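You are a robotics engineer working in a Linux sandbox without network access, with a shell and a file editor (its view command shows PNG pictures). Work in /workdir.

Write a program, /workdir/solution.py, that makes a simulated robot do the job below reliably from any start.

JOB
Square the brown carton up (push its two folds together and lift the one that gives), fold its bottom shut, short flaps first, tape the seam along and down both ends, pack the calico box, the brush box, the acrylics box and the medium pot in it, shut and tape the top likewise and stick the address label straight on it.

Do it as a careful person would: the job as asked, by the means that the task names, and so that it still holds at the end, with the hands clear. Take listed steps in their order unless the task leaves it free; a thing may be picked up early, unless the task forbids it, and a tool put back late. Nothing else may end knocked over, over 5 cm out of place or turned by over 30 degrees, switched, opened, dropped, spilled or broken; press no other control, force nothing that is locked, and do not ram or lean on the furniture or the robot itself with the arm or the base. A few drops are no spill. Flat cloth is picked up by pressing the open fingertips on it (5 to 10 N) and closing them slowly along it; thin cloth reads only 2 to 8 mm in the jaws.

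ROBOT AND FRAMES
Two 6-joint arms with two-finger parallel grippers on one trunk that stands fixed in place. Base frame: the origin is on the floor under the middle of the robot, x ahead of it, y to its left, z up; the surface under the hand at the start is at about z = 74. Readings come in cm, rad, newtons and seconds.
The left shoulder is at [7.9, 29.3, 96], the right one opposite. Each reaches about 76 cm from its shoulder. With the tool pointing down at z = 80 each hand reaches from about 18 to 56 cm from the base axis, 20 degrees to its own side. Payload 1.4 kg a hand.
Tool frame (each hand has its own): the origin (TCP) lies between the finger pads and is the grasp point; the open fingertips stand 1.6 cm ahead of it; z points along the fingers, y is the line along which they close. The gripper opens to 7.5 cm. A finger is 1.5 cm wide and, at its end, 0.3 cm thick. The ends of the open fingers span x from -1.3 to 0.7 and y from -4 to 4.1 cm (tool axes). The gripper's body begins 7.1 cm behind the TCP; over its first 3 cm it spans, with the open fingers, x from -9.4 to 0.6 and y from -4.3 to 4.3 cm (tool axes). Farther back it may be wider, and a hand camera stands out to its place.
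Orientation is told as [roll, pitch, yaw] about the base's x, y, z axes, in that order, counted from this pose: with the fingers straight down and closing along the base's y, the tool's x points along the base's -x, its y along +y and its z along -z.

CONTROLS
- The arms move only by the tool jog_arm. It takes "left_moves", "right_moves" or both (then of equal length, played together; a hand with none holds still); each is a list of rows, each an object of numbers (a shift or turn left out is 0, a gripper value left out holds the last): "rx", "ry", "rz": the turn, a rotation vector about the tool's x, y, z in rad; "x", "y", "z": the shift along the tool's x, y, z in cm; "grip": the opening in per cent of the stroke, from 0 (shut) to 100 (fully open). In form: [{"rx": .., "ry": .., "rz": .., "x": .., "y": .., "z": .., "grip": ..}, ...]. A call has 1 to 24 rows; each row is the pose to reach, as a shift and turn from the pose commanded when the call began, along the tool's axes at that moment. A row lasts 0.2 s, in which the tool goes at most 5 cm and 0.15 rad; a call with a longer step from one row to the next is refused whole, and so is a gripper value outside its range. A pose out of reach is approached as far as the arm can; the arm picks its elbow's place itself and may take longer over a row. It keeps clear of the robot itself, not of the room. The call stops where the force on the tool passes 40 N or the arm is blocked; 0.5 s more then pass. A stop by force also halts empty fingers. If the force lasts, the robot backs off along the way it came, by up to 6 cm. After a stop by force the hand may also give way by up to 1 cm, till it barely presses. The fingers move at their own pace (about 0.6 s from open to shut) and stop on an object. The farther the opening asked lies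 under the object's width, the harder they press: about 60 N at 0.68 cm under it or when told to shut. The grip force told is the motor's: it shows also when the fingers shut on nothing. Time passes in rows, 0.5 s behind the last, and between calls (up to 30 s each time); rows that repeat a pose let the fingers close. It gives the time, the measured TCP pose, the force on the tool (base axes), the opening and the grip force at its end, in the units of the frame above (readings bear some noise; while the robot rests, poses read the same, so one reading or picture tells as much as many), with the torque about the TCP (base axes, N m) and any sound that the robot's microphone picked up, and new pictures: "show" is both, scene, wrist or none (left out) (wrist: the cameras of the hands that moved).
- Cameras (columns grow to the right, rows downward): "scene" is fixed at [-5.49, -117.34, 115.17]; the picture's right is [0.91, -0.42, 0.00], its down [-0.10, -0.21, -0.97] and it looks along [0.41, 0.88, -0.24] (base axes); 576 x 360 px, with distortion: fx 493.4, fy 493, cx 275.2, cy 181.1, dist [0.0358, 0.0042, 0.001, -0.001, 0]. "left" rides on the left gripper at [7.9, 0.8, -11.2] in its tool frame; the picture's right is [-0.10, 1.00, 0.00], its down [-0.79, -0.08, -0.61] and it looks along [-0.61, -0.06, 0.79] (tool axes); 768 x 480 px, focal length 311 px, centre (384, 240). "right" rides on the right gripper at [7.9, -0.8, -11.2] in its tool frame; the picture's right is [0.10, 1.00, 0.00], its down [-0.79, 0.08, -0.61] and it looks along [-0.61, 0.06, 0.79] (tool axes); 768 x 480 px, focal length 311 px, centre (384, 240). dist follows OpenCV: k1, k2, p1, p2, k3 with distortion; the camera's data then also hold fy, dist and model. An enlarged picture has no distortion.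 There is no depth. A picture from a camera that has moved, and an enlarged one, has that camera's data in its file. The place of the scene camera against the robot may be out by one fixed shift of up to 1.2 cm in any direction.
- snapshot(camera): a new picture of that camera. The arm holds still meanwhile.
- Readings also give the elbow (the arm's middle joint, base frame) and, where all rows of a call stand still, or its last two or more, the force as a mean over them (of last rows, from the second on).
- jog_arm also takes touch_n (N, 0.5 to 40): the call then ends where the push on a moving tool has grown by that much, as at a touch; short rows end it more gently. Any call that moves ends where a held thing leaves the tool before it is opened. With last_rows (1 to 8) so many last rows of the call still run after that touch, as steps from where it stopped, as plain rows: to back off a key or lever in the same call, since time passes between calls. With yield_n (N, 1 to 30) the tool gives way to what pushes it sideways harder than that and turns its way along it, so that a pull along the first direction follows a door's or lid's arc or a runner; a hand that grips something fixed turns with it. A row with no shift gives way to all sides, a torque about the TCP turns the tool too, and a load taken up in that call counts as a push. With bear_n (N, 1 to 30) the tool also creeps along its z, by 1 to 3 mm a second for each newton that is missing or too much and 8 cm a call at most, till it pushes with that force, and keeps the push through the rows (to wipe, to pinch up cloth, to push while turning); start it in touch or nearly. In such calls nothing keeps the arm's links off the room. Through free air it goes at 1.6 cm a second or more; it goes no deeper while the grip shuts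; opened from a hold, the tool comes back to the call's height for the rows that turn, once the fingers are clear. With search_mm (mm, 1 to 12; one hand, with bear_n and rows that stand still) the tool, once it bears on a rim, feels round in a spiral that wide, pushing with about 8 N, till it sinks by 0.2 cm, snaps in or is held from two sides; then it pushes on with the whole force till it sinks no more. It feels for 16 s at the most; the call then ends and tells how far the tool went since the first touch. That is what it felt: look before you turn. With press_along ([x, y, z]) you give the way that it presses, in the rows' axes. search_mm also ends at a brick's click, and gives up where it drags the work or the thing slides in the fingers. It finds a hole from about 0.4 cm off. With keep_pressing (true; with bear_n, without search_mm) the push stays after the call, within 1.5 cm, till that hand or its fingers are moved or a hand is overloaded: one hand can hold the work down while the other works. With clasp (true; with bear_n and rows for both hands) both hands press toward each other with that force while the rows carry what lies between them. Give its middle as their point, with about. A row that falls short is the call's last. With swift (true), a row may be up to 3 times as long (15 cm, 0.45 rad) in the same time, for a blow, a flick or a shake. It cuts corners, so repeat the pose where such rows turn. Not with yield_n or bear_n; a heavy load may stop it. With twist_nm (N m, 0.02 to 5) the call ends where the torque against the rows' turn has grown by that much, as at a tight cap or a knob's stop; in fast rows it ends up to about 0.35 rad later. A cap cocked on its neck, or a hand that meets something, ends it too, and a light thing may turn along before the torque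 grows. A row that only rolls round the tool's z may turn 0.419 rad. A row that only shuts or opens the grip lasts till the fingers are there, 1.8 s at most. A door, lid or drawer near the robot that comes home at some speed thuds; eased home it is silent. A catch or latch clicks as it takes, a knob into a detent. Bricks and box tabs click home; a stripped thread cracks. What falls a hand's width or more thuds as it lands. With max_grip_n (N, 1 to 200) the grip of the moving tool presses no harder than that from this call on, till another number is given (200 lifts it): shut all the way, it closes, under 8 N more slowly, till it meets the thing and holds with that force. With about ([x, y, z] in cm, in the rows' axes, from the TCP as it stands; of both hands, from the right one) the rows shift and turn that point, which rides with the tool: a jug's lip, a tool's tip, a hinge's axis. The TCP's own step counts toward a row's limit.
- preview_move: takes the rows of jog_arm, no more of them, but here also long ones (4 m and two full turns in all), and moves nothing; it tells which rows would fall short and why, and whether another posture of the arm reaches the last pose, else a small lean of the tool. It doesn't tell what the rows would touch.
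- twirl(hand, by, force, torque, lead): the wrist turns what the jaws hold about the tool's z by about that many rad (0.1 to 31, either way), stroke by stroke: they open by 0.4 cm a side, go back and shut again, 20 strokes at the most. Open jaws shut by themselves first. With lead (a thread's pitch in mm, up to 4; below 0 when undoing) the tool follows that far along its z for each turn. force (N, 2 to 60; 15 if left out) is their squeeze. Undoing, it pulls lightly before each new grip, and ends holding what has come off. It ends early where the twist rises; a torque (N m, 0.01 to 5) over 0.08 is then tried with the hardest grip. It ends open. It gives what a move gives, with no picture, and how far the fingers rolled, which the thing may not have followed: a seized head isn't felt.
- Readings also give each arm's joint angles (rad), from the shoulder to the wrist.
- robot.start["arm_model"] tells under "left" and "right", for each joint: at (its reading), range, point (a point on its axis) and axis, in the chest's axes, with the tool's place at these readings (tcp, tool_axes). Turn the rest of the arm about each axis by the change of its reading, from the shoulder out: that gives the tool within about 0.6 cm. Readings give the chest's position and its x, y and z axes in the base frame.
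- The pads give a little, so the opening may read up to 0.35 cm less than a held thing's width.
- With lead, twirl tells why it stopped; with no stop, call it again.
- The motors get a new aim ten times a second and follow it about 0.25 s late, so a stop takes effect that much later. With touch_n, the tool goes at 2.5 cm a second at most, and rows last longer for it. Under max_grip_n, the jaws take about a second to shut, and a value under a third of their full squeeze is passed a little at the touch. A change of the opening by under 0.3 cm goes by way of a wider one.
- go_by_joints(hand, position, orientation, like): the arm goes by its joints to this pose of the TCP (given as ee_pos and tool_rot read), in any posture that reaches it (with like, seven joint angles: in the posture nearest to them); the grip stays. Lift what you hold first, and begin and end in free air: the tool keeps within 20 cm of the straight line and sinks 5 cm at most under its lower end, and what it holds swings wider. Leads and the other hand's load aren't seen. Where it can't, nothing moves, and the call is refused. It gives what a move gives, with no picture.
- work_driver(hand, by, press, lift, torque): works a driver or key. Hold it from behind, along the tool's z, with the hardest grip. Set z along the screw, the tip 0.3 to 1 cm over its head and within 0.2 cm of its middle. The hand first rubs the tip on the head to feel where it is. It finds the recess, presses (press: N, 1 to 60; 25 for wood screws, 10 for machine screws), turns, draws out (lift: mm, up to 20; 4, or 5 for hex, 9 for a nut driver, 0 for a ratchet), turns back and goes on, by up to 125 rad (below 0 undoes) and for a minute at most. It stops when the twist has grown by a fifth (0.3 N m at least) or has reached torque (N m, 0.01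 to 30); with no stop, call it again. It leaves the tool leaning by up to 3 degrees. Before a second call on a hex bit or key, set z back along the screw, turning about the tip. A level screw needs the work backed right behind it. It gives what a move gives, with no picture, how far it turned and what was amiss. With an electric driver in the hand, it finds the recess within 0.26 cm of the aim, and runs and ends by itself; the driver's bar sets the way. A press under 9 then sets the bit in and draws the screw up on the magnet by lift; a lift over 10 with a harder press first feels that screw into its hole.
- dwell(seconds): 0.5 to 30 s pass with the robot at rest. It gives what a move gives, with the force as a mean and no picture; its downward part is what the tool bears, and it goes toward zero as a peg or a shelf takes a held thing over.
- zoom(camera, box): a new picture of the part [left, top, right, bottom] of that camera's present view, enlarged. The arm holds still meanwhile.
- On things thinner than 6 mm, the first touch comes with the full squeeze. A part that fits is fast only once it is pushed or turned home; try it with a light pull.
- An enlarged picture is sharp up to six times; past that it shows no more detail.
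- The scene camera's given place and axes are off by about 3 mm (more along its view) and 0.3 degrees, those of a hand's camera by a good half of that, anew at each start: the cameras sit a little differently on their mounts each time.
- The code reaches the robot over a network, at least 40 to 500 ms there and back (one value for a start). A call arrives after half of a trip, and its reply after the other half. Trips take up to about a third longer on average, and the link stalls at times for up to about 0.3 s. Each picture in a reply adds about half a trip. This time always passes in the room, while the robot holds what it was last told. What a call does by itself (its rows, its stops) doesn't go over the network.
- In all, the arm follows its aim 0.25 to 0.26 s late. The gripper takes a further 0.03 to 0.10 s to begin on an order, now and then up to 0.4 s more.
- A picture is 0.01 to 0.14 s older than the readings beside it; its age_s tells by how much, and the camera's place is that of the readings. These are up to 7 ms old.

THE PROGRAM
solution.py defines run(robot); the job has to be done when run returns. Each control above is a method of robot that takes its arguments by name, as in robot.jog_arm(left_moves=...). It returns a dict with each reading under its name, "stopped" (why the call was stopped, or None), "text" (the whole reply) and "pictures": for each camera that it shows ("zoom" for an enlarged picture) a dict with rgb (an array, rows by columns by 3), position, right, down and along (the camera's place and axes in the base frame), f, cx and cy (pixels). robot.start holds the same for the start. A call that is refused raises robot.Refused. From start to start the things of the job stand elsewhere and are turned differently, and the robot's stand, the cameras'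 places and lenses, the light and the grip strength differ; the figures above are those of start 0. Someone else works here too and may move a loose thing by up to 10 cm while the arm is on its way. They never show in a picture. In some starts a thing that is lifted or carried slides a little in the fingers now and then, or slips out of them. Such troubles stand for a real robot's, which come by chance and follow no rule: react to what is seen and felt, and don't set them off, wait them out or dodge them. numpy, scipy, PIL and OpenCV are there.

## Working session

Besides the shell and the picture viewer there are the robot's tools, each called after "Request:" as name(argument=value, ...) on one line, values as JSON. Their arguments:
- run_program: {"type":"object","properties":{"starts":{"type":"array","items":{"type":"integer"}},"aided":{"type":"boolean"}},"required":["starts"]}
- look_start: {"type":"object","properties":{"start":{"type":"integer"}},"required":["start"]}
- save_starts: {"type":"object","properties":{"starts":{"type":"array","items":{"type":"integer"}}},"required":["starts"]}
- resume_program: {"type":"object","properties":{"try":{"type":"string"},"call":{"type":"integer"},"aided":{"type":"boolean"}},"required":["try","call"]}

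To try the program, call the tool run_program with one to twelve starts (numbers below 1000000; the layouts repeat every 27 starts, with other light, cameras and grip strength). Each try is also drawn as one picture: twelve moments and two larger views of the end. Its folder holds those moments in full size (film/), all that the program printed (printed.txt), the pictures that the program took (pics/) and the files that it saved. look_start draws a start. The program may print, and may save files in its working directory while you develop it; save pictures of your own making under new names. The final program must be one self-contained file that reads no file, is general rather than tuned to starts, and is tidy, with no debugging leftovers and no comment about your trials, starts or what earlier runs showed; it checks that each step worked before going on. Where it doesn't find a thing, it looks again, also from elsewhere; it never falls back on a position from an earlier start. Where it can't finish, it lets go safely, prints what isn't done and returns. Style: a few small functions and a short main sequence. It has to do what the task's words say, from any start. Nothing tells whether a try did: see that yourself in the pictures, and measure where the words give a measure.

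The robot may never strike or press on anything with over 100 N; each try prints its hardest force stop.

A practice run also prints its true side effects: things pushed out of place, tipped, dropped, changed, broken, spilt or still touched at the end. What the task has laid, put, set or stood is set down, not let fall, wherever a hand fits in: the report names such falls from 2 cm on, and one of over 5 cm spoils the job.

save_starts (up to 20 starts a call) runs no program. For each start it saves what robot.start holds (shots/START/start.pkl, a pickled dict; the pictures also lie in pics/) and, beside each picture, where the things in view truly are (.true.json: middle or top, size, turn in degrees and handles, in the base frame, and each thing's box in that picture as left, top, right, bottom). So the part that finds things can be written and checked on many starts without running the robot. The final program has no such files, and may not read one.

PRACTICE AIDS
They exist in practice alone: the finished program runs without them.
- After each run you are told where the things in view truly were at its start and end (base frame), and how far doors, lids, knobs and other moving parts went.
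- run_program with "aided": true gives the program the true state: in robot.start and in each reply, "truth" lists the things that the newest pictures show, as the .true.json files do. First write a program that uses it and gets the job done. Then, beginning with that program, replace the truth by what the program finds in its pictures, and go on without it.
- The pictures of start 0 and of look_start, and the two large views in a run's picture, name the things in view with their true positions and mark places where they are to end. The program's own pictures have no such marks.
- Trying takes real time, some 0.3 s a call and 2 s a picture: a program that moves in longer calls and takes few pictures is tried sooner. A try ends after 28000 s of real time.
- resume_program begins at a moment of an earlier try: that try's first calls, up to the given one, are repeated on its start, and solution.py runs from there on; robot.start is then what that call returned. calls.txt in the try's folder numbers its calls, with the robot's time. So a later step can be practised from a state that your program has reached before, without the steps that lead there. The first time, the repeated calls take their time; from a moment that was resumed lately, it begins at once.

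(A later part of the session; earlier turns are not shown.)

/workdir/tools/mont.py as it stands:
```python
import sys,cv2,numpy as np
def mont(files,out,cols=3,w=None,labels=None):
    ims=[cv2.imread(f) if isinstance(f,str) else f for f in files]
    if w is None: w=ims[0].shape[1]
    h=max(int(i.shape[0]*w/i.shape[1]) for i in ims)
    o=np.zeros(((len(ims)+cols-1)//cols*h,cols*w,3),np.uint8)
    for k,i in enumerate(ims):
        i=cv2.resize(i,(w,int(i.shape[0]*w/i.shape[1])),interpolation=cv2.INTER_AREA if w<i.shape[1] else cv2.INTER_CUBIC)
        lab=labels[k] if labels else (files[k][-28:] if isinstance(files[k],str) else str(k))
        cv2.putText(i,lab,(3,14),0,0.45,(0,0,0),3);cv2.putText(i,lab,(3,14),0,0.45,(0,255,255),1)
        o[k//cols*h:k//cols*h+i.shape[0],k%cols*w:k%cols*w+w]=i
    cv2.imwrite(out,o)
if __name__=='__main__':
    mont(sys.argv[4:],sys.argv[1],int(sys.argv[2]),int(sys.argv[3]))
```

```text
truly, at the start (base frame, cm): brown carton middle [50.8, -22.6, 74.2], turned -79.0 degrees; calico box middle [43.7, -3.3, 75.8], turned 31.0 degrees; brown carton inside top [46.6, -23.4, 81.8], turned -79.0 degrees; brush box middle [35.1, 4.4, 75.0], turned 37.0 degrees; acrylics box middle [34.3, 23.1, 75.7], turned -121.0 degrees; medium pot middle [54.6, 20.7, 75.9], turned -112.0 degrees; address label middle [59.9, 8.4, 81.5], turned -77.0 degrees; used flat brush middle [21.6, 50.6, 84.6], turned -45.0 degrees; used round brush middle [20.6, 50.2, 84.1], turned -45.0 degrees; used filbert brush middle [21.7, 51.8, 83.6], turned -45.0 degrees; brown carton left bottom flap middle [42.0, -20.7, 74.8], turned to 0.0 degrees (shut 90.0, open 0.0); brown carton front bottom flap middle [42.3, -24.2, 74.2], turned to 0.0 degrees (shut 90.0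, open 0.0); brown carton left wall middle [50.1, -19.1, 74.8], turned to 2.0 degrees (shut 90.0, open 0.0); brown brush pot middle [19.8, 52.3, 80.2], turned -45.0 degrees; brown carton back bottom flap middle [45.2, -38.9, 75.1], turned to 0.0 degrees (shut 90.0, open 0.0); brown carton left top flap middle [58.2, -17.5, 74.8], turned to 0.0 degrees (shut 90.0, open 0.0)
truly, at the end (base frame, cm): brown carton middle [52.8, -11.0, 79.0], turned -39.0 degrees; address label middle [49.3, -12.6, 84.0], turned -129.0 degrees; used round brush middle [20.6, 50.2, 84.1], turned -45.0 degrees; used flat brush middle [21.6, 50.6, 84.6], turned -45.0 degrees; used filbert brush middle [21.7, 51.8, 83.6], turned -45.0 degrees; brown brush pot middle [19.8, 52.3, 80.2], turned -45.0 degrees; brown carton back top flap middle [45.1, -19.6, 83.8], turned to 90.0 degrees (shut 90.0, open 0.0); brown carton back wall middle [42.7, -22.6, 79.0], turned to 88.2 degrees (shut 90.0, open 0.0); brown carton left top flap middle [42.0, -12.2, 83.4], turned to 90.0 degrees (shut 90.0, open 0.0); brown carton right top flap middle [53.5, -21.4, 83.4], turned to 90.0 degrees (shut 90.0, open 0.0); brown carton front top flap middle [50.4, -14.0, 83.8], turned to 90.3 degrees (shut 90.0, open 0.0); brown carton back bottom flap middle [45.1, -19.6, 74.2], turned to 90.0 degrees (shut 90.0, open 0.0); brown carton left wall middle [39.1, -9.7, 79.0], turned to 91.8 degrees (shut 90.0, open 0.0); brown carton right wall middle [56.4, -23.9, 79.0], turned to 91.8 degrees (shut 90.0, open 0.0)
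truly, parts that move: brown carton left bottom flap turns from 90 (shut) to 0 (open) degrees: 0 at the start, 0 to 106.8 on the way, 89.7 at the end; brown carton front bottom flap turns from 90 (shut) to 0 (open) degrees: 0 at the start, 0 to 90.3 on the way, 90 at the end; brown carton left wall turns from 90 (shut) to 0 (open) degrees: 2 at the start, 2 to 135 on the way, 91.8 at the end; brown carton back bottom flap turns from 90 (shut) to 0 (open) degrees: 0 at the start, -1.3 to 90.3 on the way, 90 at the end; brown carton left top flap turns from 90 (shut) to 0 (open) degrees: 0 at the start, 0 to 106.6 on the way, 90 at the end; brown carton front top flap turns from 90 (shut) to 0 (open) degrees: 0 at the start, -1.5 to 90.3 on the way, 90.3 at the end; brown carton right bottom flap turns from 90 (shut) to 0 (open) degrees: -0 at the start, -0 to 119.1 on the way, 89.7 at the end; brown carton back wall turns from 90 (shut) to 0 (open) degrees: 178 at the start, 45 to 178 on the way, 88.2 at the end
Mishap: the acrylics box is no longer where it was.
The carton is packed, taped and labelled.

start 170: the program ran to its end; ended at 1432 s after 521 calls; force stops 0; side effects: none; picture: runs/122_start170/film.png
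truly, at the start (base frame, cm): calico box middle [34.5, 3.0, 75.8], turned 13.0 degrees; brown carton inside top [45.9, -14.3, 81.8], turned -93.0 degrees; brush box middle [32.8, 8.3, 75.0], turned 10.0 degrees; acrylics box middle [43.3, 19.8, 75.7], turned -145.0 degrees; medium pot middle [30.6, 24.4, 75.9], turned 175.0 degrees; address label middle [56.5, 12.5, 81.5], turned -82.0 degrees; used flat brush middle [18.0, 54.1, 84.6], turned -45.0 degrees; used round brush middle [17.0, 53.8, 84.1], turned -45.0 degrees; used filbert brush middle [18.2, 55.3, 83.6], turned -45.0 degrees; brown carton back bottom flap middle [40.7, -29.0, 75.1], turned to 0.0 degrees (shut 90.0, open 0.0); brown carton front bottom flap middle [41.5, -14.1, 74.2], turned to 0.0 degrees (shut 90.0, open 0.0); brown brush pot middle [16.3, 55.9, 80.2], turned -45.0 degrees; brown carton left bottom flap middle [42.1, -10.6, 74.8], turned to 0.0 degrees (shut 90.0, open 0.0); brown carton right bottom flap middle [40.9, -32.6, 74.4], turned to -0.0 degrees (shut 90.0, open 0.0); brown carton back wall middle [49.4, -29.5, 75.1], turned to 178.0 degrees (shut 90.0, open 0.0); brown carton left wall middle [50.3, -11.0, 74.8], turned to 2.0 degrees (shut 90.0, open 0.0)
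truly, at the end (base frame, cm): brown carton middle [53.5, -10.4, 79.0], turned -38.0 degrees; address label middle [49.8, -12.2, 84.0], turned -128.0 degrees; used round brush middle [17.0, 53.8, 84.1], turned -45.0 degrees; used flat brush middle [18.0, 54.1, 84.6], turned -45.0 degrees; used filbert brush middle [18.2, 55.3, 83.6], turned -45.0 degrees; brown carton back top flap middle [46.1, -19.3, 83.8], turned to 89.8 degrees (shut 90.0, open 0.0); brown carton back wall middle [43.7, -22.3, 79.0], turned to 88.9 degrees (shut 90.0, open 0.0); brown brush pot middle [16.3, 55.9, 80.2], turned -45.0 degrees; brown carton left top flap middle [42.8, -11.8, 83.4], turned to 89.8 degrees (shut 90.0, open 0.0); brown carton right top flap middle [54.4, -20.9, 83.4], turned to 89.8 degrees (shut 90.0, open 0.0); brown carton back bottom flap middle [46.1, -19.3, 74.2], turned to 90.0 degrees (shut 90.0, open 0.0); brown carton front top flap middle [51.1, -13.4, 83.8], turned to 90.1 degrees (shut 90.0, open 0.0); brown carton left wall middle [39.8, -9.4, 79.0], turned to 91.1 degrees (shut 90.0, open 0.0); brown carton right wall middle [57.4, -23.3, 79.0], turned to 91.1 degrees (shut 90.0, open 0.0)
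truly, parts that move: brown carton back bottom flap turns from 90 (shut) to 0 (open) degrees: 0 at the start, -1.3 to 90 on the way, 90 at the end; brown carton front bottom flap turns from 90 (shut) to 0 (open) degrees: 0 at the start, 0 to 90.3 on the way, 90 at the end; brown carton left bottom flap turns from 90 (shut) to 0 (open) degrees: 0 at the start, 0 to 111 on the way, 89.7 at the end; brown carton right bottom flap turns from 90 (shut) to 0 (open) degrees: -0 at the start, -0 to 118.7 on the way, 89.7 at the end; brown carton back wall turns from 90 (shut) to 0 (open) degrees: 178 at the start, 45 to 178 on the way, 88.9 at the end; brown carton left wall turns from 90 (shut) to 0 (open) degrees: 2 at the start, 2 to 135 on the way, 91.1 at the end; brown carton left top flap turns from 90 (shut) to 0 (open) degrees: 0 at the start, 0 to 111.6 on the way, 89.8 at the end; brown carton front top flap turns from 90 (shut) to 0 (open) degrees: 0 at the start, -3.6 to 90.1 on the way, 90.1 at the end
Mishap: the calico box is no longer where it was.
The carton is packed, taped and labelled.

start 171: the program ran to its end; ended at 2884 s after 1869 calls; force stops 0; side effects: none; picture: runs/122_start171/film.png
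truly, at the start (base frame, cm): brown carton middle [53.7, -18.7, 74.2], turned -81.0 degrees; calico box middle [45.6, 1.4, 75.8], turned 11.0 degrees; brown carton inside top [49.6, -19.4, 81.8], turned -81.0 degrees; brush box middle [38.0, 6.0, 75.0], turned 41.0 degrees; acrylics box middle [32.2, 22.7, 75.7], turned 101.0 degrees; medium pot middle [51.5, 18.0, 75.9], turned 67.0 degrees; address label middle [59.9, 12.6, 81.5], turned -102.0 degrees; used flat brush middle [25.1, 54.1, 84.6], turned -45.0 degrees; used filbert brush middle [25.2, 55.3, 83.6], turned -45.0 degrees; brown brush pot middle [23.3, 55.9, 80.2], turned -45.0 degrees; brown carton left bottom flap middle [45.0, -16.5, 74.8], turned to 0.0 degrees (shut 90.0, open 0.0); brown carton front bottom flap middle [45.2, -20.1, 74.2], turned to 0.0 degrees (shut 90.0, open 0.0); brown carton left wall middle [53.2, -15.2, 74.8], turned to 2.0 degrees (shut 90.0, open 0.0); brown carton back bottom flap middle [47.6, -34.9, 75.1], turned to 0.0 degrees (shut 90.0, open 0.0); brown carton right bottom flap middle [48.6, -38.3, 74.4], turned to -0.0 degrees (shut 90.0, open 0.0); brown carton back wall middle [56.2, -33.5, 75.1], turned to 178.0 degrees (shut 90.0, open 0.0)
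truly, at the end (base frame, cm): brown carton middle [51.7, -10.8, 79.0], turned -36.0 degrees; calico box middle [45.1, -20.6, 76.5], turned -38.0 degrees; brush box middle [43.5, -20.2, 79.3], turned -39.0 degrees; medium pot middle [48.7, -14.8, 80.0], turned 8.0 degrees; address label middle [59.9, 12.6, 81.5], turned -102.0 degrees; used round brush middle [24.1, 53.8, 84.1], turned -45.0 degrees; used flat brush middle [25.1, 54.1, 84.6], turned -45.0 degrees; used filbert brush middle [25.2, 55.3, 83.6], turned -45.0 degrees; brown carton back top flap middle [44.5, -20.9, 86.2], turned to 50.9 degrees (shut 90.0, open 0.0); brown brush pot middle [23.3, 55.9, 80.2], turned -45.0 degrees; brown carton back wall middle [42.8, -23.3, 79.0], turned to 90.5 degrees (shut 90.0, open 0.0); brown carton left top flap middle [41.2, -12.8, 83.6], turned to 86.7 degrees (shut 90.0, open 0.0); brown carton right top flap middle [53.2, -21.4, 83.6], turned to 87.3 degrees (shut 90.0, open 0.0); brown carton front top flap middle [50.3, -12.8, 86.8], turned to 38.9 degrees (shut 90.0, open 0.0); brown carton back bottom flap middle [45.0, -20.2, 74.2], turned to 90.0 degrees (shut 90.0, open 0.0); brown carton left wall middle [38.1, -10.6, 79.0], turned to 89.5 degrees (shut 90.0, open 0.0)
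truly, parts that move: brown carton left bottom flap turns from 90 (shut) to 0 (open) degrees: 0 at the start, 0 to 110.1 on the way, 89.7 at the end; brown carton front bottom flap turns from 90 (shut) to 0 (open) degrees: 0 at the start, -1.4 to 90.3 on the way, 90 at the end; brown carton left wall turns from 90 (shut) to 0 (open) degrees: 2 at the start, 2 to 135 on the way, 89.5 at the end; brown carton back bottom flap turns from 90 (shut) to 0 (open) degrees: 0 at the start, -1.5 to 90 on the way, 90 at the end; brown carton right bottom flap turns from 90 (shut) to 0 (open) degrees: -0 at the start, -0 to 118.3 on the way, 89.7 at the end; brown carton back wall turns from 90 (shut) to 0 (open) degrees: 178 at the start, 45 to 178 on the way, 90.5 at the end; brown carton left top flap turns from 90 (shut) to 0 (open) degrees: 0 at the start, 0 to 104.4 on the way, 86.7 at the end; brown carton front top flap turns from 90 (shut) to 0 (open) degrees: 0 at the start, -1.4 to 71.6 on the way, 38.9 at the end
Mishap: out of reach, approached as far as the arm can: row 1 (row 1: the arm would meet the robot's body; short by 0.9 cm and 0.07 rad).
Mishap: out of reach, approached as far as the arm can: row 1 (row 1: the arm would meet the robot's body; short by 0.9 cm and 0.07 rad).
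Mishap: out of reach, approached as far as the arm can: row 1 (row 1: the arm would meet the robot's body; short by 0.9 cm and 0.07 rad).
Mishap: out of reach, approached as far as the arm can: row 1 (row 1: the arm would meet the robot's body; short by 1.0 cm and 0.07 rad).
Mishap: out of reach, approached as far as the arm can: row 1 (row 1: the arm would meet the robot's body; short by 1.0 cm and 0.07 rad).
Mishap: out of reach, approached as far as the arm can: row 1 (row 1: the arm would meet the robot's body; short by 0.9 cm and 0.07 rad).
Mishap: the tape gun does not come down.
Not done: fold and tape its top, stick the label on.

start 172: the program ran to its end; ended at 1479 s after 624 calls; force stops 0; side effects: none; picture: runs/122_start172/film.png
truly, at the start (base frame, cm): calico box middle [43.6, -5.1, 75.8], turned 3.0 degrees; brown carton inside top [45.6, -23.0, 81.8], turned -78.0 degrees; brush box middle [44.4, 0.4, 75.0], turned 13.0 degrees; acrylics box middle [33.1, 7.5, 75.7], turned 5.0 degrees; medium pot middle [53.3, 13.7, 75.9], turned 61.0 degrees; address label middle [60.4, 4.8, 81.5], turned -70.0 degrees; used flat brush middle [25.1, 47.0, 84.6], turned -45.0 degrees; used round brush middle [24.1, 46.7, 84.1], turned -45.0 degrees; used filbert brush middle [25.2, 48.2, 83.6], turned -45.0 degrees; brown brush pot middle [23.3, 48.8, 80.2], turned -45.0 degrees; brown carton left bottom flap middle [41.0, -20.4, 74.8], turned to 0.0 degrees (shut 90.0, open 0.0); brown carton front bottom flap middle [41.3, -23.9, 74.2], turned to 0.0 degrees (shut 90.0, open 0.0); brown carton left wall middle [49.0, -18.7, 74.8], turned to 2.0 degrees (shut 90.0, open 0.0); brown carton back bottom flap middle [44.3,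 -38.6, 75.1], turned to 0.0 degrees (shut 90.0, open 0.0); brown carton right bottom flap middle [45.4, -42.0, 74.4], turned to -0.0 degrees (shut 90.0, open 0.0); brown carton back wall middle [52.7, -36.9, 75.1], turned to 178.0 degrees (shut 90.0, open 0.0)
truly, at the end (base frame, cm): brown carton middle [53.5, -10.7, 79.0], turned -38.0 degrees; address label middle [49.6, -12.6, 84.0], turned -127.0 degrees; used round brush middle [24.1, 46.7, 84.1], turned -45.0 degrees; used flat brush middle [25.0, 47.1, 84.5], turned -49.0 degrees; used filbert brush middle [25.2, 48.2, 83.6], turned -45.0 degrees; brown brush pot middle [23.3, 48.8, 80.2], turned -45.0 degrees; brown carton back top flap middle [46.0, -19.5, 83.8], turned to 89.8 degrees (shut 90.0, open 0.0); brown carton back wall middle [43.7, -22.5, 79.0], turned to 88.6 degrees (shut 90.0, open 0.0); brown carton left top flap middle [42.7, -12.1, 83.4], turned to 89.7 degrees (shut 90.0, open 0.0); brown carton right top flap middle [54.4, -21.1, 83.4], turned to 89.7 degrees (shut 90.0, open 0.0); brown carton front top flap middle [51.1, -13.7, 83.8], turned to 89.7 degrees (shut 90.0, open 0.0); brown carton left wall middle [39.8, -9.7, 79.0], turned to 91.4 degrees (shut 90.0, open 0.0); brown carton right wall middle [57.4, -23.5, 79.0], turned to 91.4 degrees (shut 90.0, open 0.0)
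truly, parts that move: brown carton left bottom flap turns from 90 (shut) to 0 (open) degrees: 0 at the start, 0 to 111.3 on the way, 89.7 at the end; brown carton front bottom flap turns from 90 (shut) to 0 (open) degrees: 0 at the start, 0 to 90.3 on the way, 90 at the end; brown carton left wall turns from 90 (shut) to 0 (open) degrees: 2 at the start, 2 to 135 on the way, 91.4 at the end; brown carton back bottom flap turns from 90 (shut) to 0 (open) degrees: 0 at the start, -1.1 to 90.2 on the way, 90 at the end; brown carton right bottom flap turns from 90 (shut) to 0 (open) degrees: -0 at the start, -0 to 114.8 on the way, 89.7 at the end; brown carton back wall turns from 90 (shut) to 0 (open) degrees: 178 at the start, 45 to 178 on the way, 88.6 at the end; brown carton left top flap turns from 90 (shut) to 0 (open) degrees: 0 at the start, -1.7 to 109.5 on the way, 89.7 at the end; brown carton front top flap turns from 90 (shut) to 0 (open) degrees: 0 at the start, -1.5 to 89.7 on the way, 89.7 at the end
Mishap: the right flap does not stay over the short ones.
Mishap: the right flap springs open again.
Mishap: the calico box is out of reach.
The carton is packed, taped and labelled.

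start 173: the program ran to its end; ended at 1302 s after 558 calls; force stops 0; side effects: none; picture: runs/122_start173/film.png
truly, at the start (base frame, cm): brown carton middle [50.7, -22.5, 74.2], turned -79.0 degrees; calico box middle [44.0, 0.2, 75.8], turned 7.0 degrees; brown carton inside top [46.6, -23.3, 81.8], turned -79.0 degrees; brush box middle [36.0, -4.7, 75.0], turned -5.0 degrees; acrylics box middle [30.9, 10.3, 75.7], turned 40.0 degrees; medium pot middle [29.9, 20.7, 75.9], turned -139.0 degrees; address label middle [52.4, 11.5, 81.5], turned -50.0 degrees; used flat brush middle [21.6, 50.6, 84.6], turned -45.0 degrees; used round brush middle [20.6, 50.2, 84.1], turned -45.0 degrees; used filbert brush middle [21.7, 51.8, 83.6], turned -45.0 degrees; brown brush pot middle [19.8, 52.3, 80.2], turned -45.0 degrees; brown carton left bottom flap middle [42.0, -20.6, 74.8], turned to 0.0 degrees (shut 90.0, open 0.0); brown carton front bottom flap middle [42.3, -24.2, 74.2], turned to 0.0 degrees (shut 90.0, open 0.0); brown carton left wall middle [50.1, -19.1, 74.8], turned to 2.0 degrees (shut 90.0, open 0.0); brown carton back bottom flap middle [45.1, -38.9, 75.1], turned to 0.0 degrees (shut 90.0, open 0.0); brown carton right bottom flap middle [46.2, -42.2, 74.4], turned to -0.0 degrees (shut 90.0, open 0.0)
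truly, at the end (base frame, cm): brown carton middle [53.0, -10.7, 79.0], turned -41.0 degrees; address label middle [49.8, -11.5, 84.0], turned -132.0 degrees; brown brush pot middle [19.8, 52.3, 80.2], turned -45.0 degrees; brown carton back top flap middle [45.5, -19.5, 83.8], turned to 90.0 degrees (shut 90.0, open 0.0); brown carton back wall middle [43.0, -22.4, 79.0], turned to 90.9 degrees (shut 90.0, open 0.0); brown carton right top flap middle [53.5, -21.5, 83.4], turned to 89.9 degrees (shut 90.0, open 0.0); brown carton front top flap middle [50.5, -13.6, 83.8], turned to 90.3 degrees (shut 90.0, open 0.0); brown carton left wall middle [39.6, -9.2, 79.0], turned to 89.1 degrees (shut 90.0, open 0.0); brown carton right wall middle [56.4, -23.9, 79.0], turned to 89.1 degrees (shut 90.0, open 0.0)
truly, parts that move: brown carton left bottom flap turns from 90 (shut) to 0 (open) degrees: 0 at the start, 0 to 106.4 on the way, 89.7 at the end; brown carton front bottom flap turns from 90 (shut) to 0 (open) degrees: 0 at the start, 0 to 90.3 on the way, 90 at the end; brown carton left wall turns from 90 (shut) to 0 (open) degrees: 2 at the start, 2 to 135 on the way, 89.1 at the end; brown carton back bottom flap turns from 90 (shut) to 0 (open) degrees: 0 at the start, 0 to 90.3 on the way, 90 at the end; brown carton right bottom flap turns from 90 (shut) to 0 (open) degrees: -0 at the start, -0 to 116.3 on the way, 89.7 at the end; brown carton left top flap turns from 90 (shut) to 0 (open) degrees: 0 at the start, -1.5 to 104.7 on the way, 89.9 at the end; brown carton front top flap turns from 90 (shut) to 0 (open) degrees: 0 at the start, -1.5 to 90.3 on the way, 90.3 at the end; brown carton back wall turns from 90 (shut) to 0 (open) degrees: 178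 at the start, 45 to 178 on the way, 90.9 at the end
Mishap: the brush box is no longer where it was.
The carton is packed, taped and labelled.

start 174: the program ran to its end; ended at 1236 s after 540 calls; force stops 0; side effects: none; picture: runs/122_start174/film.png
truly, at the start (base frame, cm): brown carton middle [47.9, -5.0, 74.2], turned -74.0 degrees; calico box middle [40.2, 11.0, 75.8], turned 16.0 degrees; brown carton inside top [43.8, -6.1, 81.8], turned -74.0 degrees; brush box middle [38.2, 17.7, 75.0], turned 16.0 degrees; acrylics box middle [28.8, 26.2, 75.7], turned -21.0 degrees; medium pot middle [38.5, 32.7, 75.9], turned 59.0 degrees; address label middle [56.1, 21.8, 81.5], turned -74.0 degrees; brown carton left bottom flap middle [39.0, -3.9, 74.8], turned to 0.0 degrees (shut 90.0, open 0.0); brown carton front bottom flap middle [39.6, -7.4, 74.2], turned to 0.0 degrees (shut 90.0, open 0.0); brown carton left wall middle [46.9, -1.6, 74.8], turned to 2.0 degrees (shut 90.0, open 0.0); brown carton back bottom flap middle [43.7, -21.8, 75.1], turned to 0.0 degrees (shut 90.0, open 0.0); brown carton right bottom flap middle [45.1, -25.0, 74.4], turned to -0.0 degrees (shut 90.0, open 0.0); brown carton back wall middle [52.0, -19.4, 75.1], turned to 178.0 degrees (shut 90.0, open 0.0); brown carton left top flap middle [54.8, 0.7, 74.8], turned to 0.0 degrees (shut 90.0, open 0.0); brown carton front top flap middle [56.2, -2.6, 74.2], turned to 0.0 degrees (shut 90.0, open 0.0); brown carton right wall middle [53.0, -22.8, 74.4], turned to 2.0 degrees (shut 90.0, open 0.0)
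truly, at the end (base frame, cm): brown carton middle [52.6, -10.2, 79.0], turned -41.0 degrees; address label middle [49.1, -11.6, 84.1], turned -129.0 degrees; brown carton back top flap middle [44.8, -18.7, 83.8], turned to 89.7 degrees (shut 90.0, open 0.0); brown carton back wall middle [42.3, -21.6, 79.0], turned to 88.8 degrees (shut 90.0, open 0.0); brown carton left top flap middle [41.8, -11.2, 83.4], turned to 89.7 degrees (shut 90.0, open 0.0); brown carton right top flap middle [53.1, -20.7, 83.4], turned to 89.7 degrees (shut 90.0, open 0.0); brown carton front top flap middle [50.1, -13.1, 83.9], turned to 88.9 degrees (shut 90.0, open 0.0); brown carton left wall middle [39.0, -8.6, 79.0], turned to 91.2 degrees (shut 90.0, open 0.0); brown brush pot middle [19.8, 66.5, 80.2], turned -45.0 degrees; brown carton right wall middle [55.9, -23.3, 79.0], turned to 91.2 degrees (shut 90.0, open 0.0)
truly, parts that move: brown carton left bottom flap turns from 90 (shut) to 0 (open) degrees: 0 at the start, 0 to 108.4 on the way, 89.7 at the end; brown carton front bottom flap turns from 90 (shut) to 0 (open) degrees: 0 at the start, 0 to 90.3 on the way, 90 at the end; brown carton left wall turns from 90 (shut) to 0 (open) degrees: 2 at the start, 2 to 135 on the way, 91.2 at the end; brown carton back bottom flap turns from 90 (shut) to 0 (open) degrees: 0 at the start, -1.3 to 90.3 on the way, 90 at the end; brown carton right bottom flap turns from 90 (shut) to 0 (open) degrees: -0 at the start, -0 to 116 on the way, 89.7 at the end; brown carton back wall turns from 90 (shut) to 0 (open) degrees: 178 at the start, 45 to 178 on the way, 88.8 at the end; brown carton left top flap turns from 90 (shut) to 0 (open) degrees: 0 at the start, 0 to 107.1 on the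 way, 89.7 at the end; brown carton front top flap turns from 90 (shut) to 0 (open) degrees: 0 at the start, -4.4 to 88.9 on the way, 88.9 at the end
Mishap: the medium pot is no longer where it was.
The carton is packed, taped and labelled.

start 175: the program ran to its end; ended at 1518 s after 599 calls; force stops 0; side effects: none; picture: runs/122_start175/film.png
truly, at the start (base frame, cm): brown carton middle [49.5, -22.4, 74.2], turned -78.0 degrees; calico box middle [43.4, -2.2, 75.8], turned 30.0 degrees; brown carton inside top [45.4, -23.3, 81.8], turned -78.0 degrees; brush box middle [39.3, 4.8, 75.0], turned 29.0 degrees; acrylics box middle [28.0, 14.3, 75.7], turned 6.0 degrees; medium pot middle [35.9, 23.1, 75.9], turned -129.0 degrees; address label middle [58.7, 9.2, 81.5], turned -65.0 degrees; brown carton left bottom flap middle [40.7, -20.6, 74.8], turned to 0.0 degrees (shut 90.0, open 0.0); brown carton front bottom flap middle [41.1, -24.2, 74.2], turned to 0.0 degrees (shut 90.0, open 0.0); brown carton left wall middle [48.8, -19.0, 74.8], turned to 2.0 degrees (shut 90.0, open 0.0); brown carton back bottom flap middle [44.1, -38.8, 75.1], turned to 0.0 degrees (shut 90.0, open 0.0); brown carton left top flap middle [56.9, -17.3, 74.8], turned to 0.0 degrees (shut 90.0, open 0.0); brown carton front top flap middle [58.0, -20.7, 74.2], turned to 0.0 degrees (shut 90.0, open 0.0); brown carton back wall middle [52.5, -37.1, 75.1], turned to 178.0 degrees (shut 90.0, open 0.0); brown carton right bottom flap middle [45.1, -42.2, 74.4], turned to -0.0 degrees (shut 90.0, open 0.0); brown carton right wall middle [53.2, -40.6, 74.4], turned to 2.0 degrees (shut 90.0, open 0.0)
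truly, at the end (base frame, cm): brown carton middle [53.0, -11.3, 79.0], turned -39.0 degrees; address label middle [50.5, -12.5, 84.0], turned -126.0 degrees; brown brush pot middle [19.8, 52.3, 80.2], turned -45.0 degrees; brown carton back top flap middle [45.6, -20.1, 83.8], turned to 89.9 degrees (shut 90.0, open 0.0); brown carton back wall middle [43.2, -23.1, 79.0], turned to 89.0 degrees (shut 90.0, open 0.0); brown carton left top flap middle [42.3, -12.7, 83.4], turned to 89.8 degrees (shut 90.0, open 0.0); brown carton right top flap middle [53.9, -21.8, 83.4], turned to 89.8 degrees (shut 90.0, open 0.0); brown carton front top flap middle [50.6, -14.3, 83.8], turned to 90.2 degrees (shut 90.0, open 0.0); brown carton back bottom flap middle [45.6, -20.1, 74.2], turned to 90.0 degrees (shut 90.0, open 0.0); brown carton left wall middle [39.4, -10.2, 79.0], turned to 91.0 degrees (shut 90.0, open 0.0); brown carton right wall middle [56.8, -24.2, 79.0], turned to 91.0 degrees (shut 90.0, open 0.0)
truly, parts that move: brown carton left bottom flap turns from 90 (shut) to 0 (open) degrees: 0 at the start, 0 to 107.7 on the way, 89.7 at the end; brown carton front bottom flap turns from 90 (shut) to 0 (open) degrees: 0 at the start, 0 to 90.3 on the way, 90 at the end; brown carton left wall turns from 90 (shut) to 0 (open) degrees: 2 at the start, 2 to 135 on the way, 91 at the end; brown carton back bottom flap turns from 90 (shut) to 0 (open) degrees: 0 at the start, -1.3 to 90.3 on the way, 90 at the end; brown carton left top flap turns from 90 (shut) to 0 (open) degrees: 0 at the start, 0 to 106.5 on the way, 89.8 at the end; brown carton front top flap turns from 90 (shut) to 0 (open) degrees: 0 at the start, -1.5 to 90.2 on the way, 90.2 at the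 end; brown carton back wall turns from 90 (shut) to 0 (open) degrees: 178 at the start, 45 to 178 on the way, 89 at the end; brown carton right bottom flap turns from 90 (shut) to 0 (open) degrees: -0 at the start, -0 to 118.1 on the way, 89.7 at the end
Mishap: the calico box is no longer where it was.
Mishap: the tape gun does not come down.
The carton is packed, taped and labelled.

start 176: the program ran to its end; ended at 1502 s after 588 calls; force stops 0; side effects: none; picture: runs/122_start176/film.png
truly, at the start (base frame, cm): brown carton middle [49.8, -10.3, 74.2], turned -69.0 degrees; calico box middle [33.9, 1.6, 75.8], turned 24.0 degrees; brown carton inside top [45.9, -11.8, 81.8], turned -69.0 degrees; brush box middle [37.5, 8.3, 75.0], turned 28.0 degrees; acrylics box middle [31.0, 19.8, 75.7], turned 64.0 degrees; medium pot middle [39.6, 27.0, 75.9], turned 97.0 degrees; address label middle [53.5, 16.1, 81.5], turned -94.0 degrees; brown carton left bottom flap middle [40.9, -10.0, 74.8], turned to 0.0 degrees (shut 90.0, open 0.0); brown carton front bottom flap middle [41.8, -13.4, 74.2], turned to 0.0 degrees (shut 90.0, open 0.0); brown carton back bottom flap middle [47.1, -27.4, 75.1], turned to 0.0 degrees (shut 90.0, open 0.0); brown carton left wall middle [48.6, -7.0, 74.8], turned to 2.0 degrees (shut 90.0, open 0.0); brown carton right bottom flap middle [48.8, -30.6, 74.4], turned to -0.0 degrees (shut 90.0, open 0.0); brown carton back wall middle [55.2, -24.3, 75.1], turned to 178.0 degrees (shut 90.0, open 0.0); brown carton right wall middle [56.5, -27.6, 74.4], turned to 2.0 degrees (shut 90.0, open 0.0); brown carton left top flap middle [56.3, -4.1, 74.8], turned to 0.0 degrees (shut 90.0, open 0.0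); brown carton front top flap middle [57.9, -7.2, 74.2], turned to 0.0 degrees (shut 90.0, open 0.0)
truly, at the end (base frame, cm): brown carton middle [53.7, -11.6, 79.0], turned -38.0 degrees; address label middle [49.9, -12.5, 84.0], turned -127.0 degrees; used round brush middle [17.0, 53.8, 84.1], turned -45.0 degrees; used flat brush middle [18.0, 54.1, 84.6], turned -45.0 degrees; brown carton back top flap middle [46.1, -20.3, 83.8], turned to 89.9 degrees (shut 90.0, open 0.0); brown carton back wall middle [43.8, -23.3, 79.0], turned to 87.7 degrees (shut 90.0, open 0.0); brown brush pot middle [16.3, 55.9, 80.2], turned -45.0 degrees; brown carton left top flap middle [42.9, -13.0, 83.4], turned to 89.7 degrees (shut 90.0, open 0.0); brown carton right top flap middle [54.6, -21.9, 83.4], turned to 89.7 degrees (shut 90.0, open 0.0); brown carton front top flap middle [51.4, -14.6, 83.8], turned to 90.1 degrees (shut 90.0, open 0.0); brown carton left wall middle [40.0, -10.5, 79.0], turned to 92.3 degrees (shut 90.0, open 0.0); brown carton right wall middle [57.5, -24.4, 79.0], turned to 92.3 degrees (shut 90.0, open 0.0)
truly, parts that move: brown carton left bottom flap turns from 90 (shut) to 0 (open) degrees: 0 at the start, -0.6 to 110.2 on the way, 89.7 at the end; brown carton front bottom flap turns from 90 (shut) to 0 (open) degrees: 0 at the start, -8.4 to 90.3 on the way, 90 at the end; brown carton back bottom flap turns from 90 (shut) to 0 (open) degrees: 0 at the start, -9.4 to 90.2 on the way, 90 at the end; brown carton left wall turns from 90 (shut) to 0 (open) degrees: 2 at the start, 2 to 135 on the way, 92.3 at the end; brown carton right bottom flap turns from 90 (shut) to 0 (open) degrees: -0 at the start, -0 to 116.3 on the way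, 89.7 at the end; brown carton back wall turns from 90 (shut) to 0 (open) degrees: 178 at the start, 45 to 178 on the way, 87.7 at the end; brown carton right wall turns from 90 (shut) to 0 (open) degrees: 2 at the start, 2 to 135 on the way, 92.3 at the end; brown carton left top flap turns from 90 (shut) to 0 (open) degrees: 0 at the start, 0 to 110.1 on the way, 89.7 at the end
Mishap: a short flap does not fold.
Mishap: a short flap does not fold.
The carton is packed, taped and labelled.

start 177: the program ran to its end; ended at 1250 s after 501 calls; force stops 0; side effects: none; picture: runs/122_start177/film.png
truly, at the start (base frame, cm): brown carton middle [48.3, -6.8, 74.2], turned -78.0 degrees; calico box middle [36.6, 11.3, 75.8], turned 3.0 degrees; brown carton inside top [44.2, -7.7, 81.8], turned -78.0 degrees; brush box middle [36.8, 19.6, 75.0], turned 37.0 degrees; acrylics box middle [28.2, 30.4, 75.7], turned 1.0 degrees; medium pot middle [50.8, 33.5, 75.9], turned -125.0 degrees; address label middle [57.5, 22.1, 81.5], turned -77.0 degrees; used round brush middle [20.6, 64.4, 84.1], turned -45.0 degrees; used flat brush middle [21.6, 64.7, 84.6], turned -45.0 degrees; brown carton left bottom flap middle [39.5, -5.1, 74.8], turned to 0.0 degrees (shut 90.0, open 0.0); brown carton front bottom flap middle [39.9, -8.6, 74.2], turned to 0.0 degrees (shut 90.0, open 0.0); used filbert brush middle [21.7, 65.9, 83.6], turned -45.0 degrees; brown brush pot middle [19.8, 66.5, 80.2], turned -45.0 degrees; brown carton left wall middle [47.6, -3.4, 74.8], turned to 2.0 degrees (shut 90.0, open 0.0); brown carton back bottom flap middle [43.0, -23.3, 75.1], turned to 0.0 degrees (shut 90.0, open 0.0); brown carton right bottom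 flap middle [44.1, -26.6, 74.4], turned to -0.0 degrees (shut 90.0, open 0.0)
truly, at the end (base frame, cm): brown carton middle [52.5, -10.4, 79.0], turned -41.0 degrees; address label middle [49.3, -11.5, 84.0], turned -130.0 degrees; brown carton back top flap middle [44.8, -19.0, 83.8], turned to 89.9 degrees (shut 90.0, open 0.0); brown carton back wall middle [42.3, -21.9, 79.0], turned to 89.8 degrees (shut 90.0, open 0.0); used round brush middle [20.6, 64.4, 84.1], turned -45.0 degrees; used flat brush middle [21.6, 64.7, 84.6], turned -45.0 degrees; brown carton left top flap middle [41.9, -11.3, 83.4], turned to 90.0 degrees (shut 90.0, open 0.0); brown carton right top flap middle [53.0, -21.0, 83.4], turned to 90.0 degrees (shut 90.0, open 0.0); used filbert brush middle [21.7, 65.9, 83.6], turned -45.0 degrees; brown carton front top flap middle [50.0, -13.2, 83.8], turned to 90.3 degrees (shut 90.0, open 0.0); brown carton left wall middle [39.0, -8.8, 79.0], turned to 90.2 degrees (shut 90.0, open 0.0); brown carton right wall middle [55.8, -23.5, 79.0], turned to 90.2 degrees (shut 90.0, open 0.0); brown brush pot middle [19.8, 66.5, 80.2], turned -45.0 degrees
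truly, parts that move: brown carton left bottom flap turns from 90 (shut) to 0 (open) degrees: 0 at the start, 0 to 111.8 on the way, 89.7 at the end; brown carton front bottom flap turns from 90 (shut) to 0 (open) degrees: 0 at the start, -1.1 to 90.3 on the way, 90 at the end; brown carton left wall turns from 90 (shut) to 0 (open) degrees: 2 at the start, 2 to 135 on the way, 90.2 at the end; brown carton back bottom flap turns from 90 (shut) to 0 (open) degrees: 0 at the start, -1.5 to 90.3 on the way, 90 at the end; brown carton right bottom flap turns from 90 (shut) to 0 (open) degrees: -0 at the start, -0 to 120.1 on the way, 89.7 at the end; brown carton back wall turns from 90 (shut) to 0 (open) degrees: 178 at the start, 45 to 178 on the way, 89.8 at the end; brown carton right wall turns from 90 (shut) to 0 (open) degrees: 2 at the start, 2 to 135 on the way, 90.2 at the end; brown carton left top flap turns from 90 (shut) to 0 (open) degrees: 0 at the start, 0 to 109.4 on the way, 90 at the end
The carton is packed, taped and labelled.
```

```bash
cd /workdir; cp solution.py bak/solution_122.py; cp -r src bak/src_122; ls runs/122_start168 runs/122_start168/film; ls runs/122_start168/pics | grep png | tr '\n' ' ' | sed 's/.png//g' | cut -c1-1500; echo; grep -v "jog_arm$\|snapshot$" runs/122_start168/calls.txt | head; cat runs/122_start168/pics/$(ls runs/122_start168/pics | grep json | sed -n 50p); echo; grep -n go_by runs/122_start171/calls.txt | awk -F: '{print $1}' | tr '\n' ' ' | cut -c1-900; for s in 166 167 169 170 172 173 174 175 176 177; do echo -n " $s:"; grep -c go_by runs/122_start$s/calls.txt | tr '\n' ' '; done
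```

```text
runs/122_start168:
calls.txt
film
film.png
pics
printed.txt
solution.py

runs/122_start168/film:
00_0s.png
01_64s.png
02_104s.png
03_180s.png
04_295s.png
05_409s.png
06_628s.png
07_829s.png
08_1024s.png
09_1274s.png
10_1490s.png
11_1818s.png
000_left 000_right 000_scene 002_left 003_right 006_left 007_right 011_left 012_right 015_left 016_right 019_left 020_right 023_left 024_right 026_left 027_right 031_right 034_left 036_left 050_left 052_left 055_left 059_left 072_left 075_right 084_right 095_right 110_right 122_right 125_right 130_right 133_right 147_right 149_right 169_right 179_right 193_left 196_left 204_right 206_right 208_right 210_right 217_right 255_right 258_right 262_left 271_right 274_left 284_right 287_left 289_left 291_left 293_left 295_left 297_left 302_left 306_left 317_left 320_right 322_right 329_left 338_right 340_left 343_left 345_left 347_left 349_left 351_right 353_left 355_right 358_right 362_right 365_right 368_left 370_left 374_left 384_left 386_left 388_left 392_left 401_left 403_left 406_left 410_left 419_left 424_right 426_left 428_left 430_left 432_left 435_right 438_right 441_right 444_right 447_left 450_left 454_left 462_left 464_left 466_left 469_left 477_left 480_left 482_left 485_left 494_left 499_right 501_left 504_left 506_left 508_left 510_right 513_right 516_right 519_right 522_left 525_left 529_left 537_left 539_left 541_left 545_left 554_left 556_left 559_left 563_left 571_left 576_right 578_left 580_left 582_left 584_left 586_right 590_right 593_right 596_right 599_left 601_left 605_left 614_left 617_left 619_left 623_left 632_left 634_left 636_left 639_left 647_left 653_right 655_left 657_left 659_left 661_left 663_right 666_right 669_right 671_left 673_left 677_left 68

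79 208.8 s dwell
254 687.7 s go_by_joints
255 688.7 s go_by_joints
{"position": [30.4, -22.22, 117.72], "right": [0.8307, 0.2583, 0.4931], "down": [0.1842, -0.9634, 0.1943], "along": [0.5254, -0.0706, -0.8479], "f": 310.8, "cx": 384.0, "cy": 240.0, "age_s": 0.113}
445 447 449 451 453 455 457 459 461 463 465 467 469 471 473 475 477 479 481 483 485 487 489 491 493 495 497 499 501 503 505 507 509 511 513 515 517 519 521 523 525 527 529 531 533 535 537 539 541 543 545 547 549 551 553 555 557 559 561 563 565 567 569 571 573 575 577 579 581 583 585 587 589 591 593 595 597 599 601 603 605 607 609 611 613 615 617 619 621 623 625 627 629 631 633 635 637 639 641 643 645 647 649 651 653 655 657 659 661 663 684 686 688 690 692 694 696 698 700 702 704 706 708 710 712 714 716 718 720 722 724 726 728 730 732 734 736 738 740 742 744 746 748 750 752 754 756 758 760 762 764 766 768 770 772 774 776 778 780 782 784 786 788 790 792 794 796 798 800 802 804 806 808 810 812 814 816 818 820 822 824 826 828 830 832 834 836 838 840 842 844 846 848 850 852 854 856 858 860 862 864 866 868 870 872 874 876 878 880 882 884 886 888 890 892 894 896 898 900 920 922 924 926 928 930 
 166:0  167:0  169:2  170:0  172:2  173:0  174:2  175:0  176:5  177:2 
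```

View /workdir/runs/122_start168/film.png

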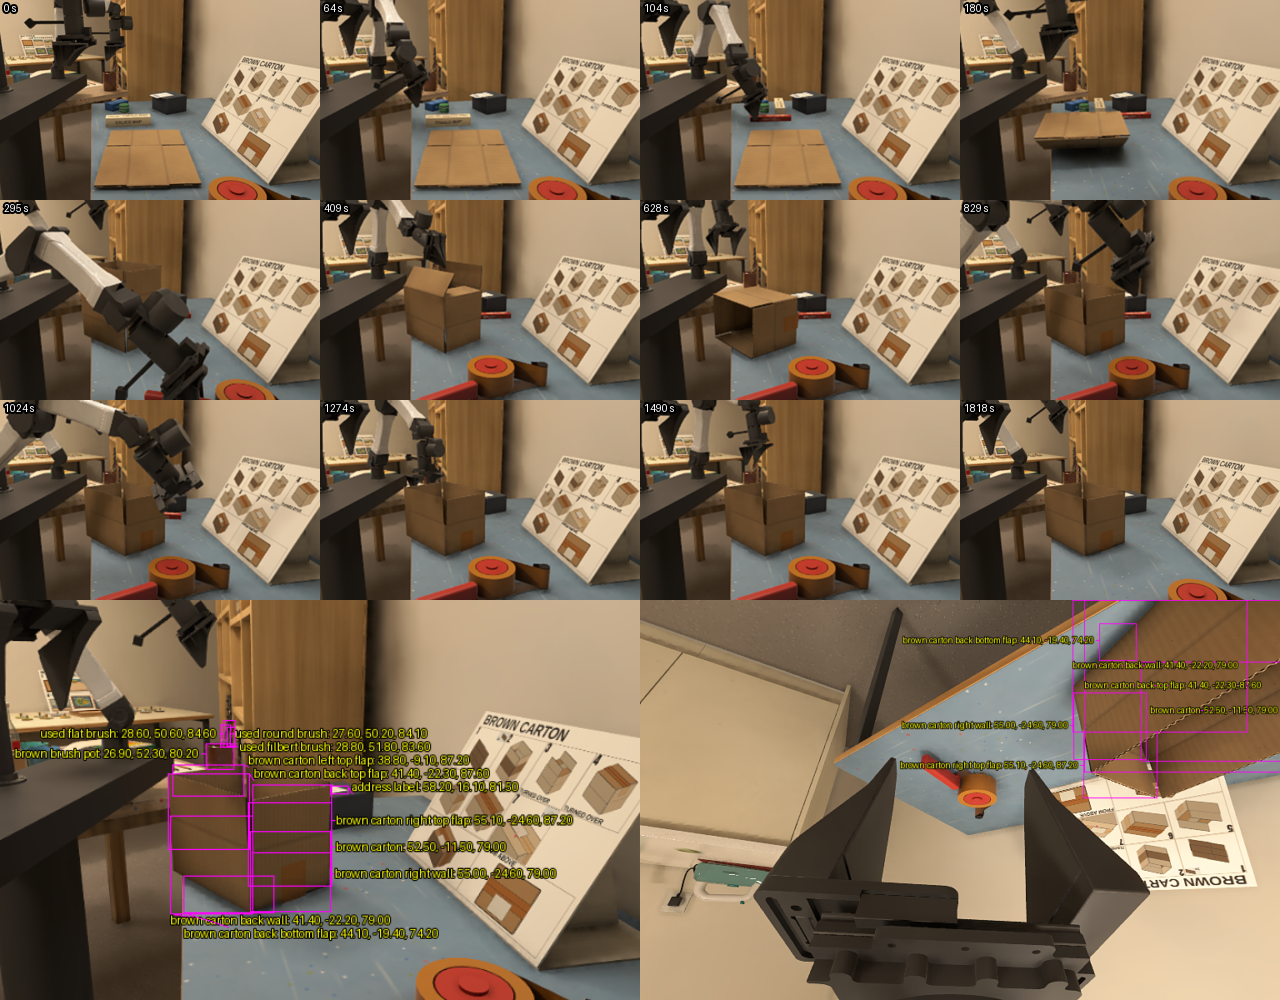

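```bash
cd /workdir && P=runs/122_start168/pics; python3 tools/mont.py tmp/o.png 3 560 $P/{297_left,317_left,320_right,322_right,329_left,338_right,349_left,355_right,358_right}.png; sed -n 320,340p runs/122_start168/calls.txt | tr '\n' ';'
```

```text
320 867.6 s jog_arm;321 867.9 s snapshot;322 869.7 s jog_arm;323 870.8 s jog_arm;324 872.0 s jog_arm;325 872.3 s snapshot;326 874.2 s jog_arm;327 875.4 s jog_arm;328 877.4 s jog_arm;329 880.4 s jog_arm;330 882.2 s jog_arm;331 884.2 s jog_arm;332 885.8 s jog_arm;333 889.1 s jog_arm;334 889.4 s snapshot;335 901.7 s jog_arm;336 902.0 s snapshot;337 907.6 s jog_arm;338 907.9 s snapshot;339 910.2 s jog_arm;340 911.4 s jog_arm;
```

View /workdir/tmp/o.png

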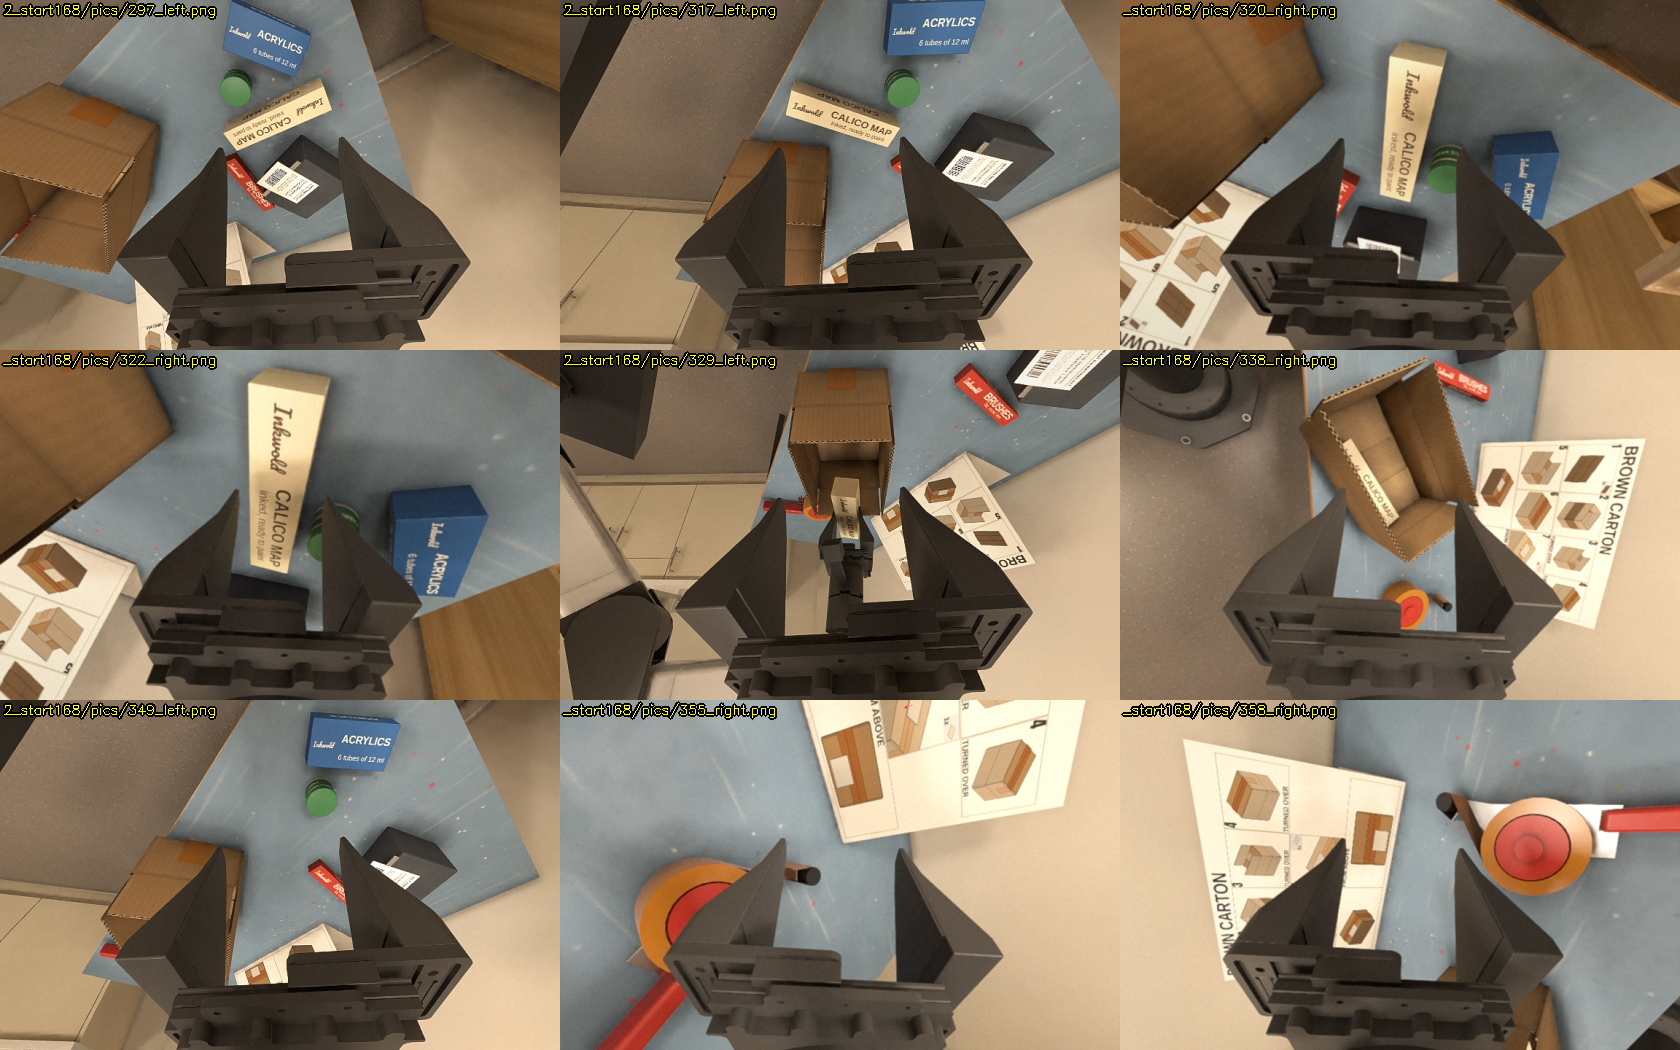

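```bash
cd /workdir && P=runs/122_start168/pics; python3 tools/mont.py tmp/o.png 3 480 $P/{351_right,353_left,362_right,365_right,368_left,444_right}.png; sed -n 339,352p runs/122_start168/calls.txt | tr '\n' ';'; echo; sed -n 425,447p runs/122_start171/calls.txt | tr '\n' ';'; ls runs/122_start171/pics | grep png | sed -n 88,104p | tr '\n' ' '; grep -n -B6 -A3 -m1 "meet the robot" runs/118_start144/out.txt | cut -c1-200
```

```text
339 910.2 s jog_arm;340 911.4 s jog_arm;341 912.5 s jog_arm;342 912.8 s snapshot;343 914.8 s jog_arm;344 916.6 s jog_arm;345 919.0 s jog_arm;346 920.8 s jog_arm;347 922.8 s jog_arm;348 924.2 s jog_arm;349 929.0 s jog_arm;350 929.3 s snapshot;351 945.8 s jog_arm;352 946.0 s snapshot;
425 1079.2 s jog_arm;426 1085.0 s jog_arm;427 1085.3 s snapshot;428 1092.0 s jog_arm;429 1093.9 s jog_arm;430 1097.6 s jog_arm;431 1102.0 s jog_arm;432 1105.6 s jog_arm;433 1107.3 s jog_arm;434 1110.0 s jog_arm;435 1115.8 s jog_arm;436 1116.8 s jog_arm;437 1117.0 s snapshot;438 1123.4 s jog_arm;439 1125.2 s jog_arm;440 1129.0 s jog_arm;441 1130.4 s jog_arm;442 1134.4 s jog_arm;443 1137.6 s jog_arm;444 1141.4 s jog_arm;445 1142.4 s go_by_joints;446 1143.5 s jog_arm;447 1144.5 s go_by_joints;367_right.png 375_left.png 383_left.png 385_left.png 389_left.png 400_left.png 402_right.png 406_right.png 413_left.png 422_left.png 424_left.png 428_left.png 436_left.png 438_right.png 442_right.png 450_left.png 458_right.png 187-   [435] !! stopped in row 2 (left hand): blocked
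188-[435] open l d.1,.2,-.1 F-6,2,3 | C0,2.1 y3 W91 F 83 -1 87 34
189-[436] off l d.2,-.8,.7 F-5,2,1 | C0,2.1 y3 
190-[439] find carton  s0.89 48.4,-15.2,-39.0,88.7 87,1,83,35 err -.2,-.4,.0,-1.3 91 F 83 -1 87 34
191-[442] pinch 0.3 l d.1,-.1,.2 F-2,0,1 | C-.1,.4 y-0 W91 F 83 2 87 34
192-[445] first l d.1,-.5,.1 F-4,1,-3 r d.2,1.6,-.3 F0,-2,-7 | C-.3,.4 y-0 W91 F 90 2 90 90
193:   [446] !! left hand out of reach: row 15 (row 15: meet the robot's body; short by 0.9 cm and 0.14 rad)
194-   [448] !! left hand out of reach: row 1 (row 1: meet the robot's body; short by 0.5 cm and 0.035 rad)
195-   [450] !! left hand out of reach: row 1 (row 1: meet the robot's body; short by 0.6 cm and 0.035 rad)
196-   [452] !! left hand out of reach: row 1 (row 1: meet the robot's body; short by 0.8 cm and 0.052 rad)
```

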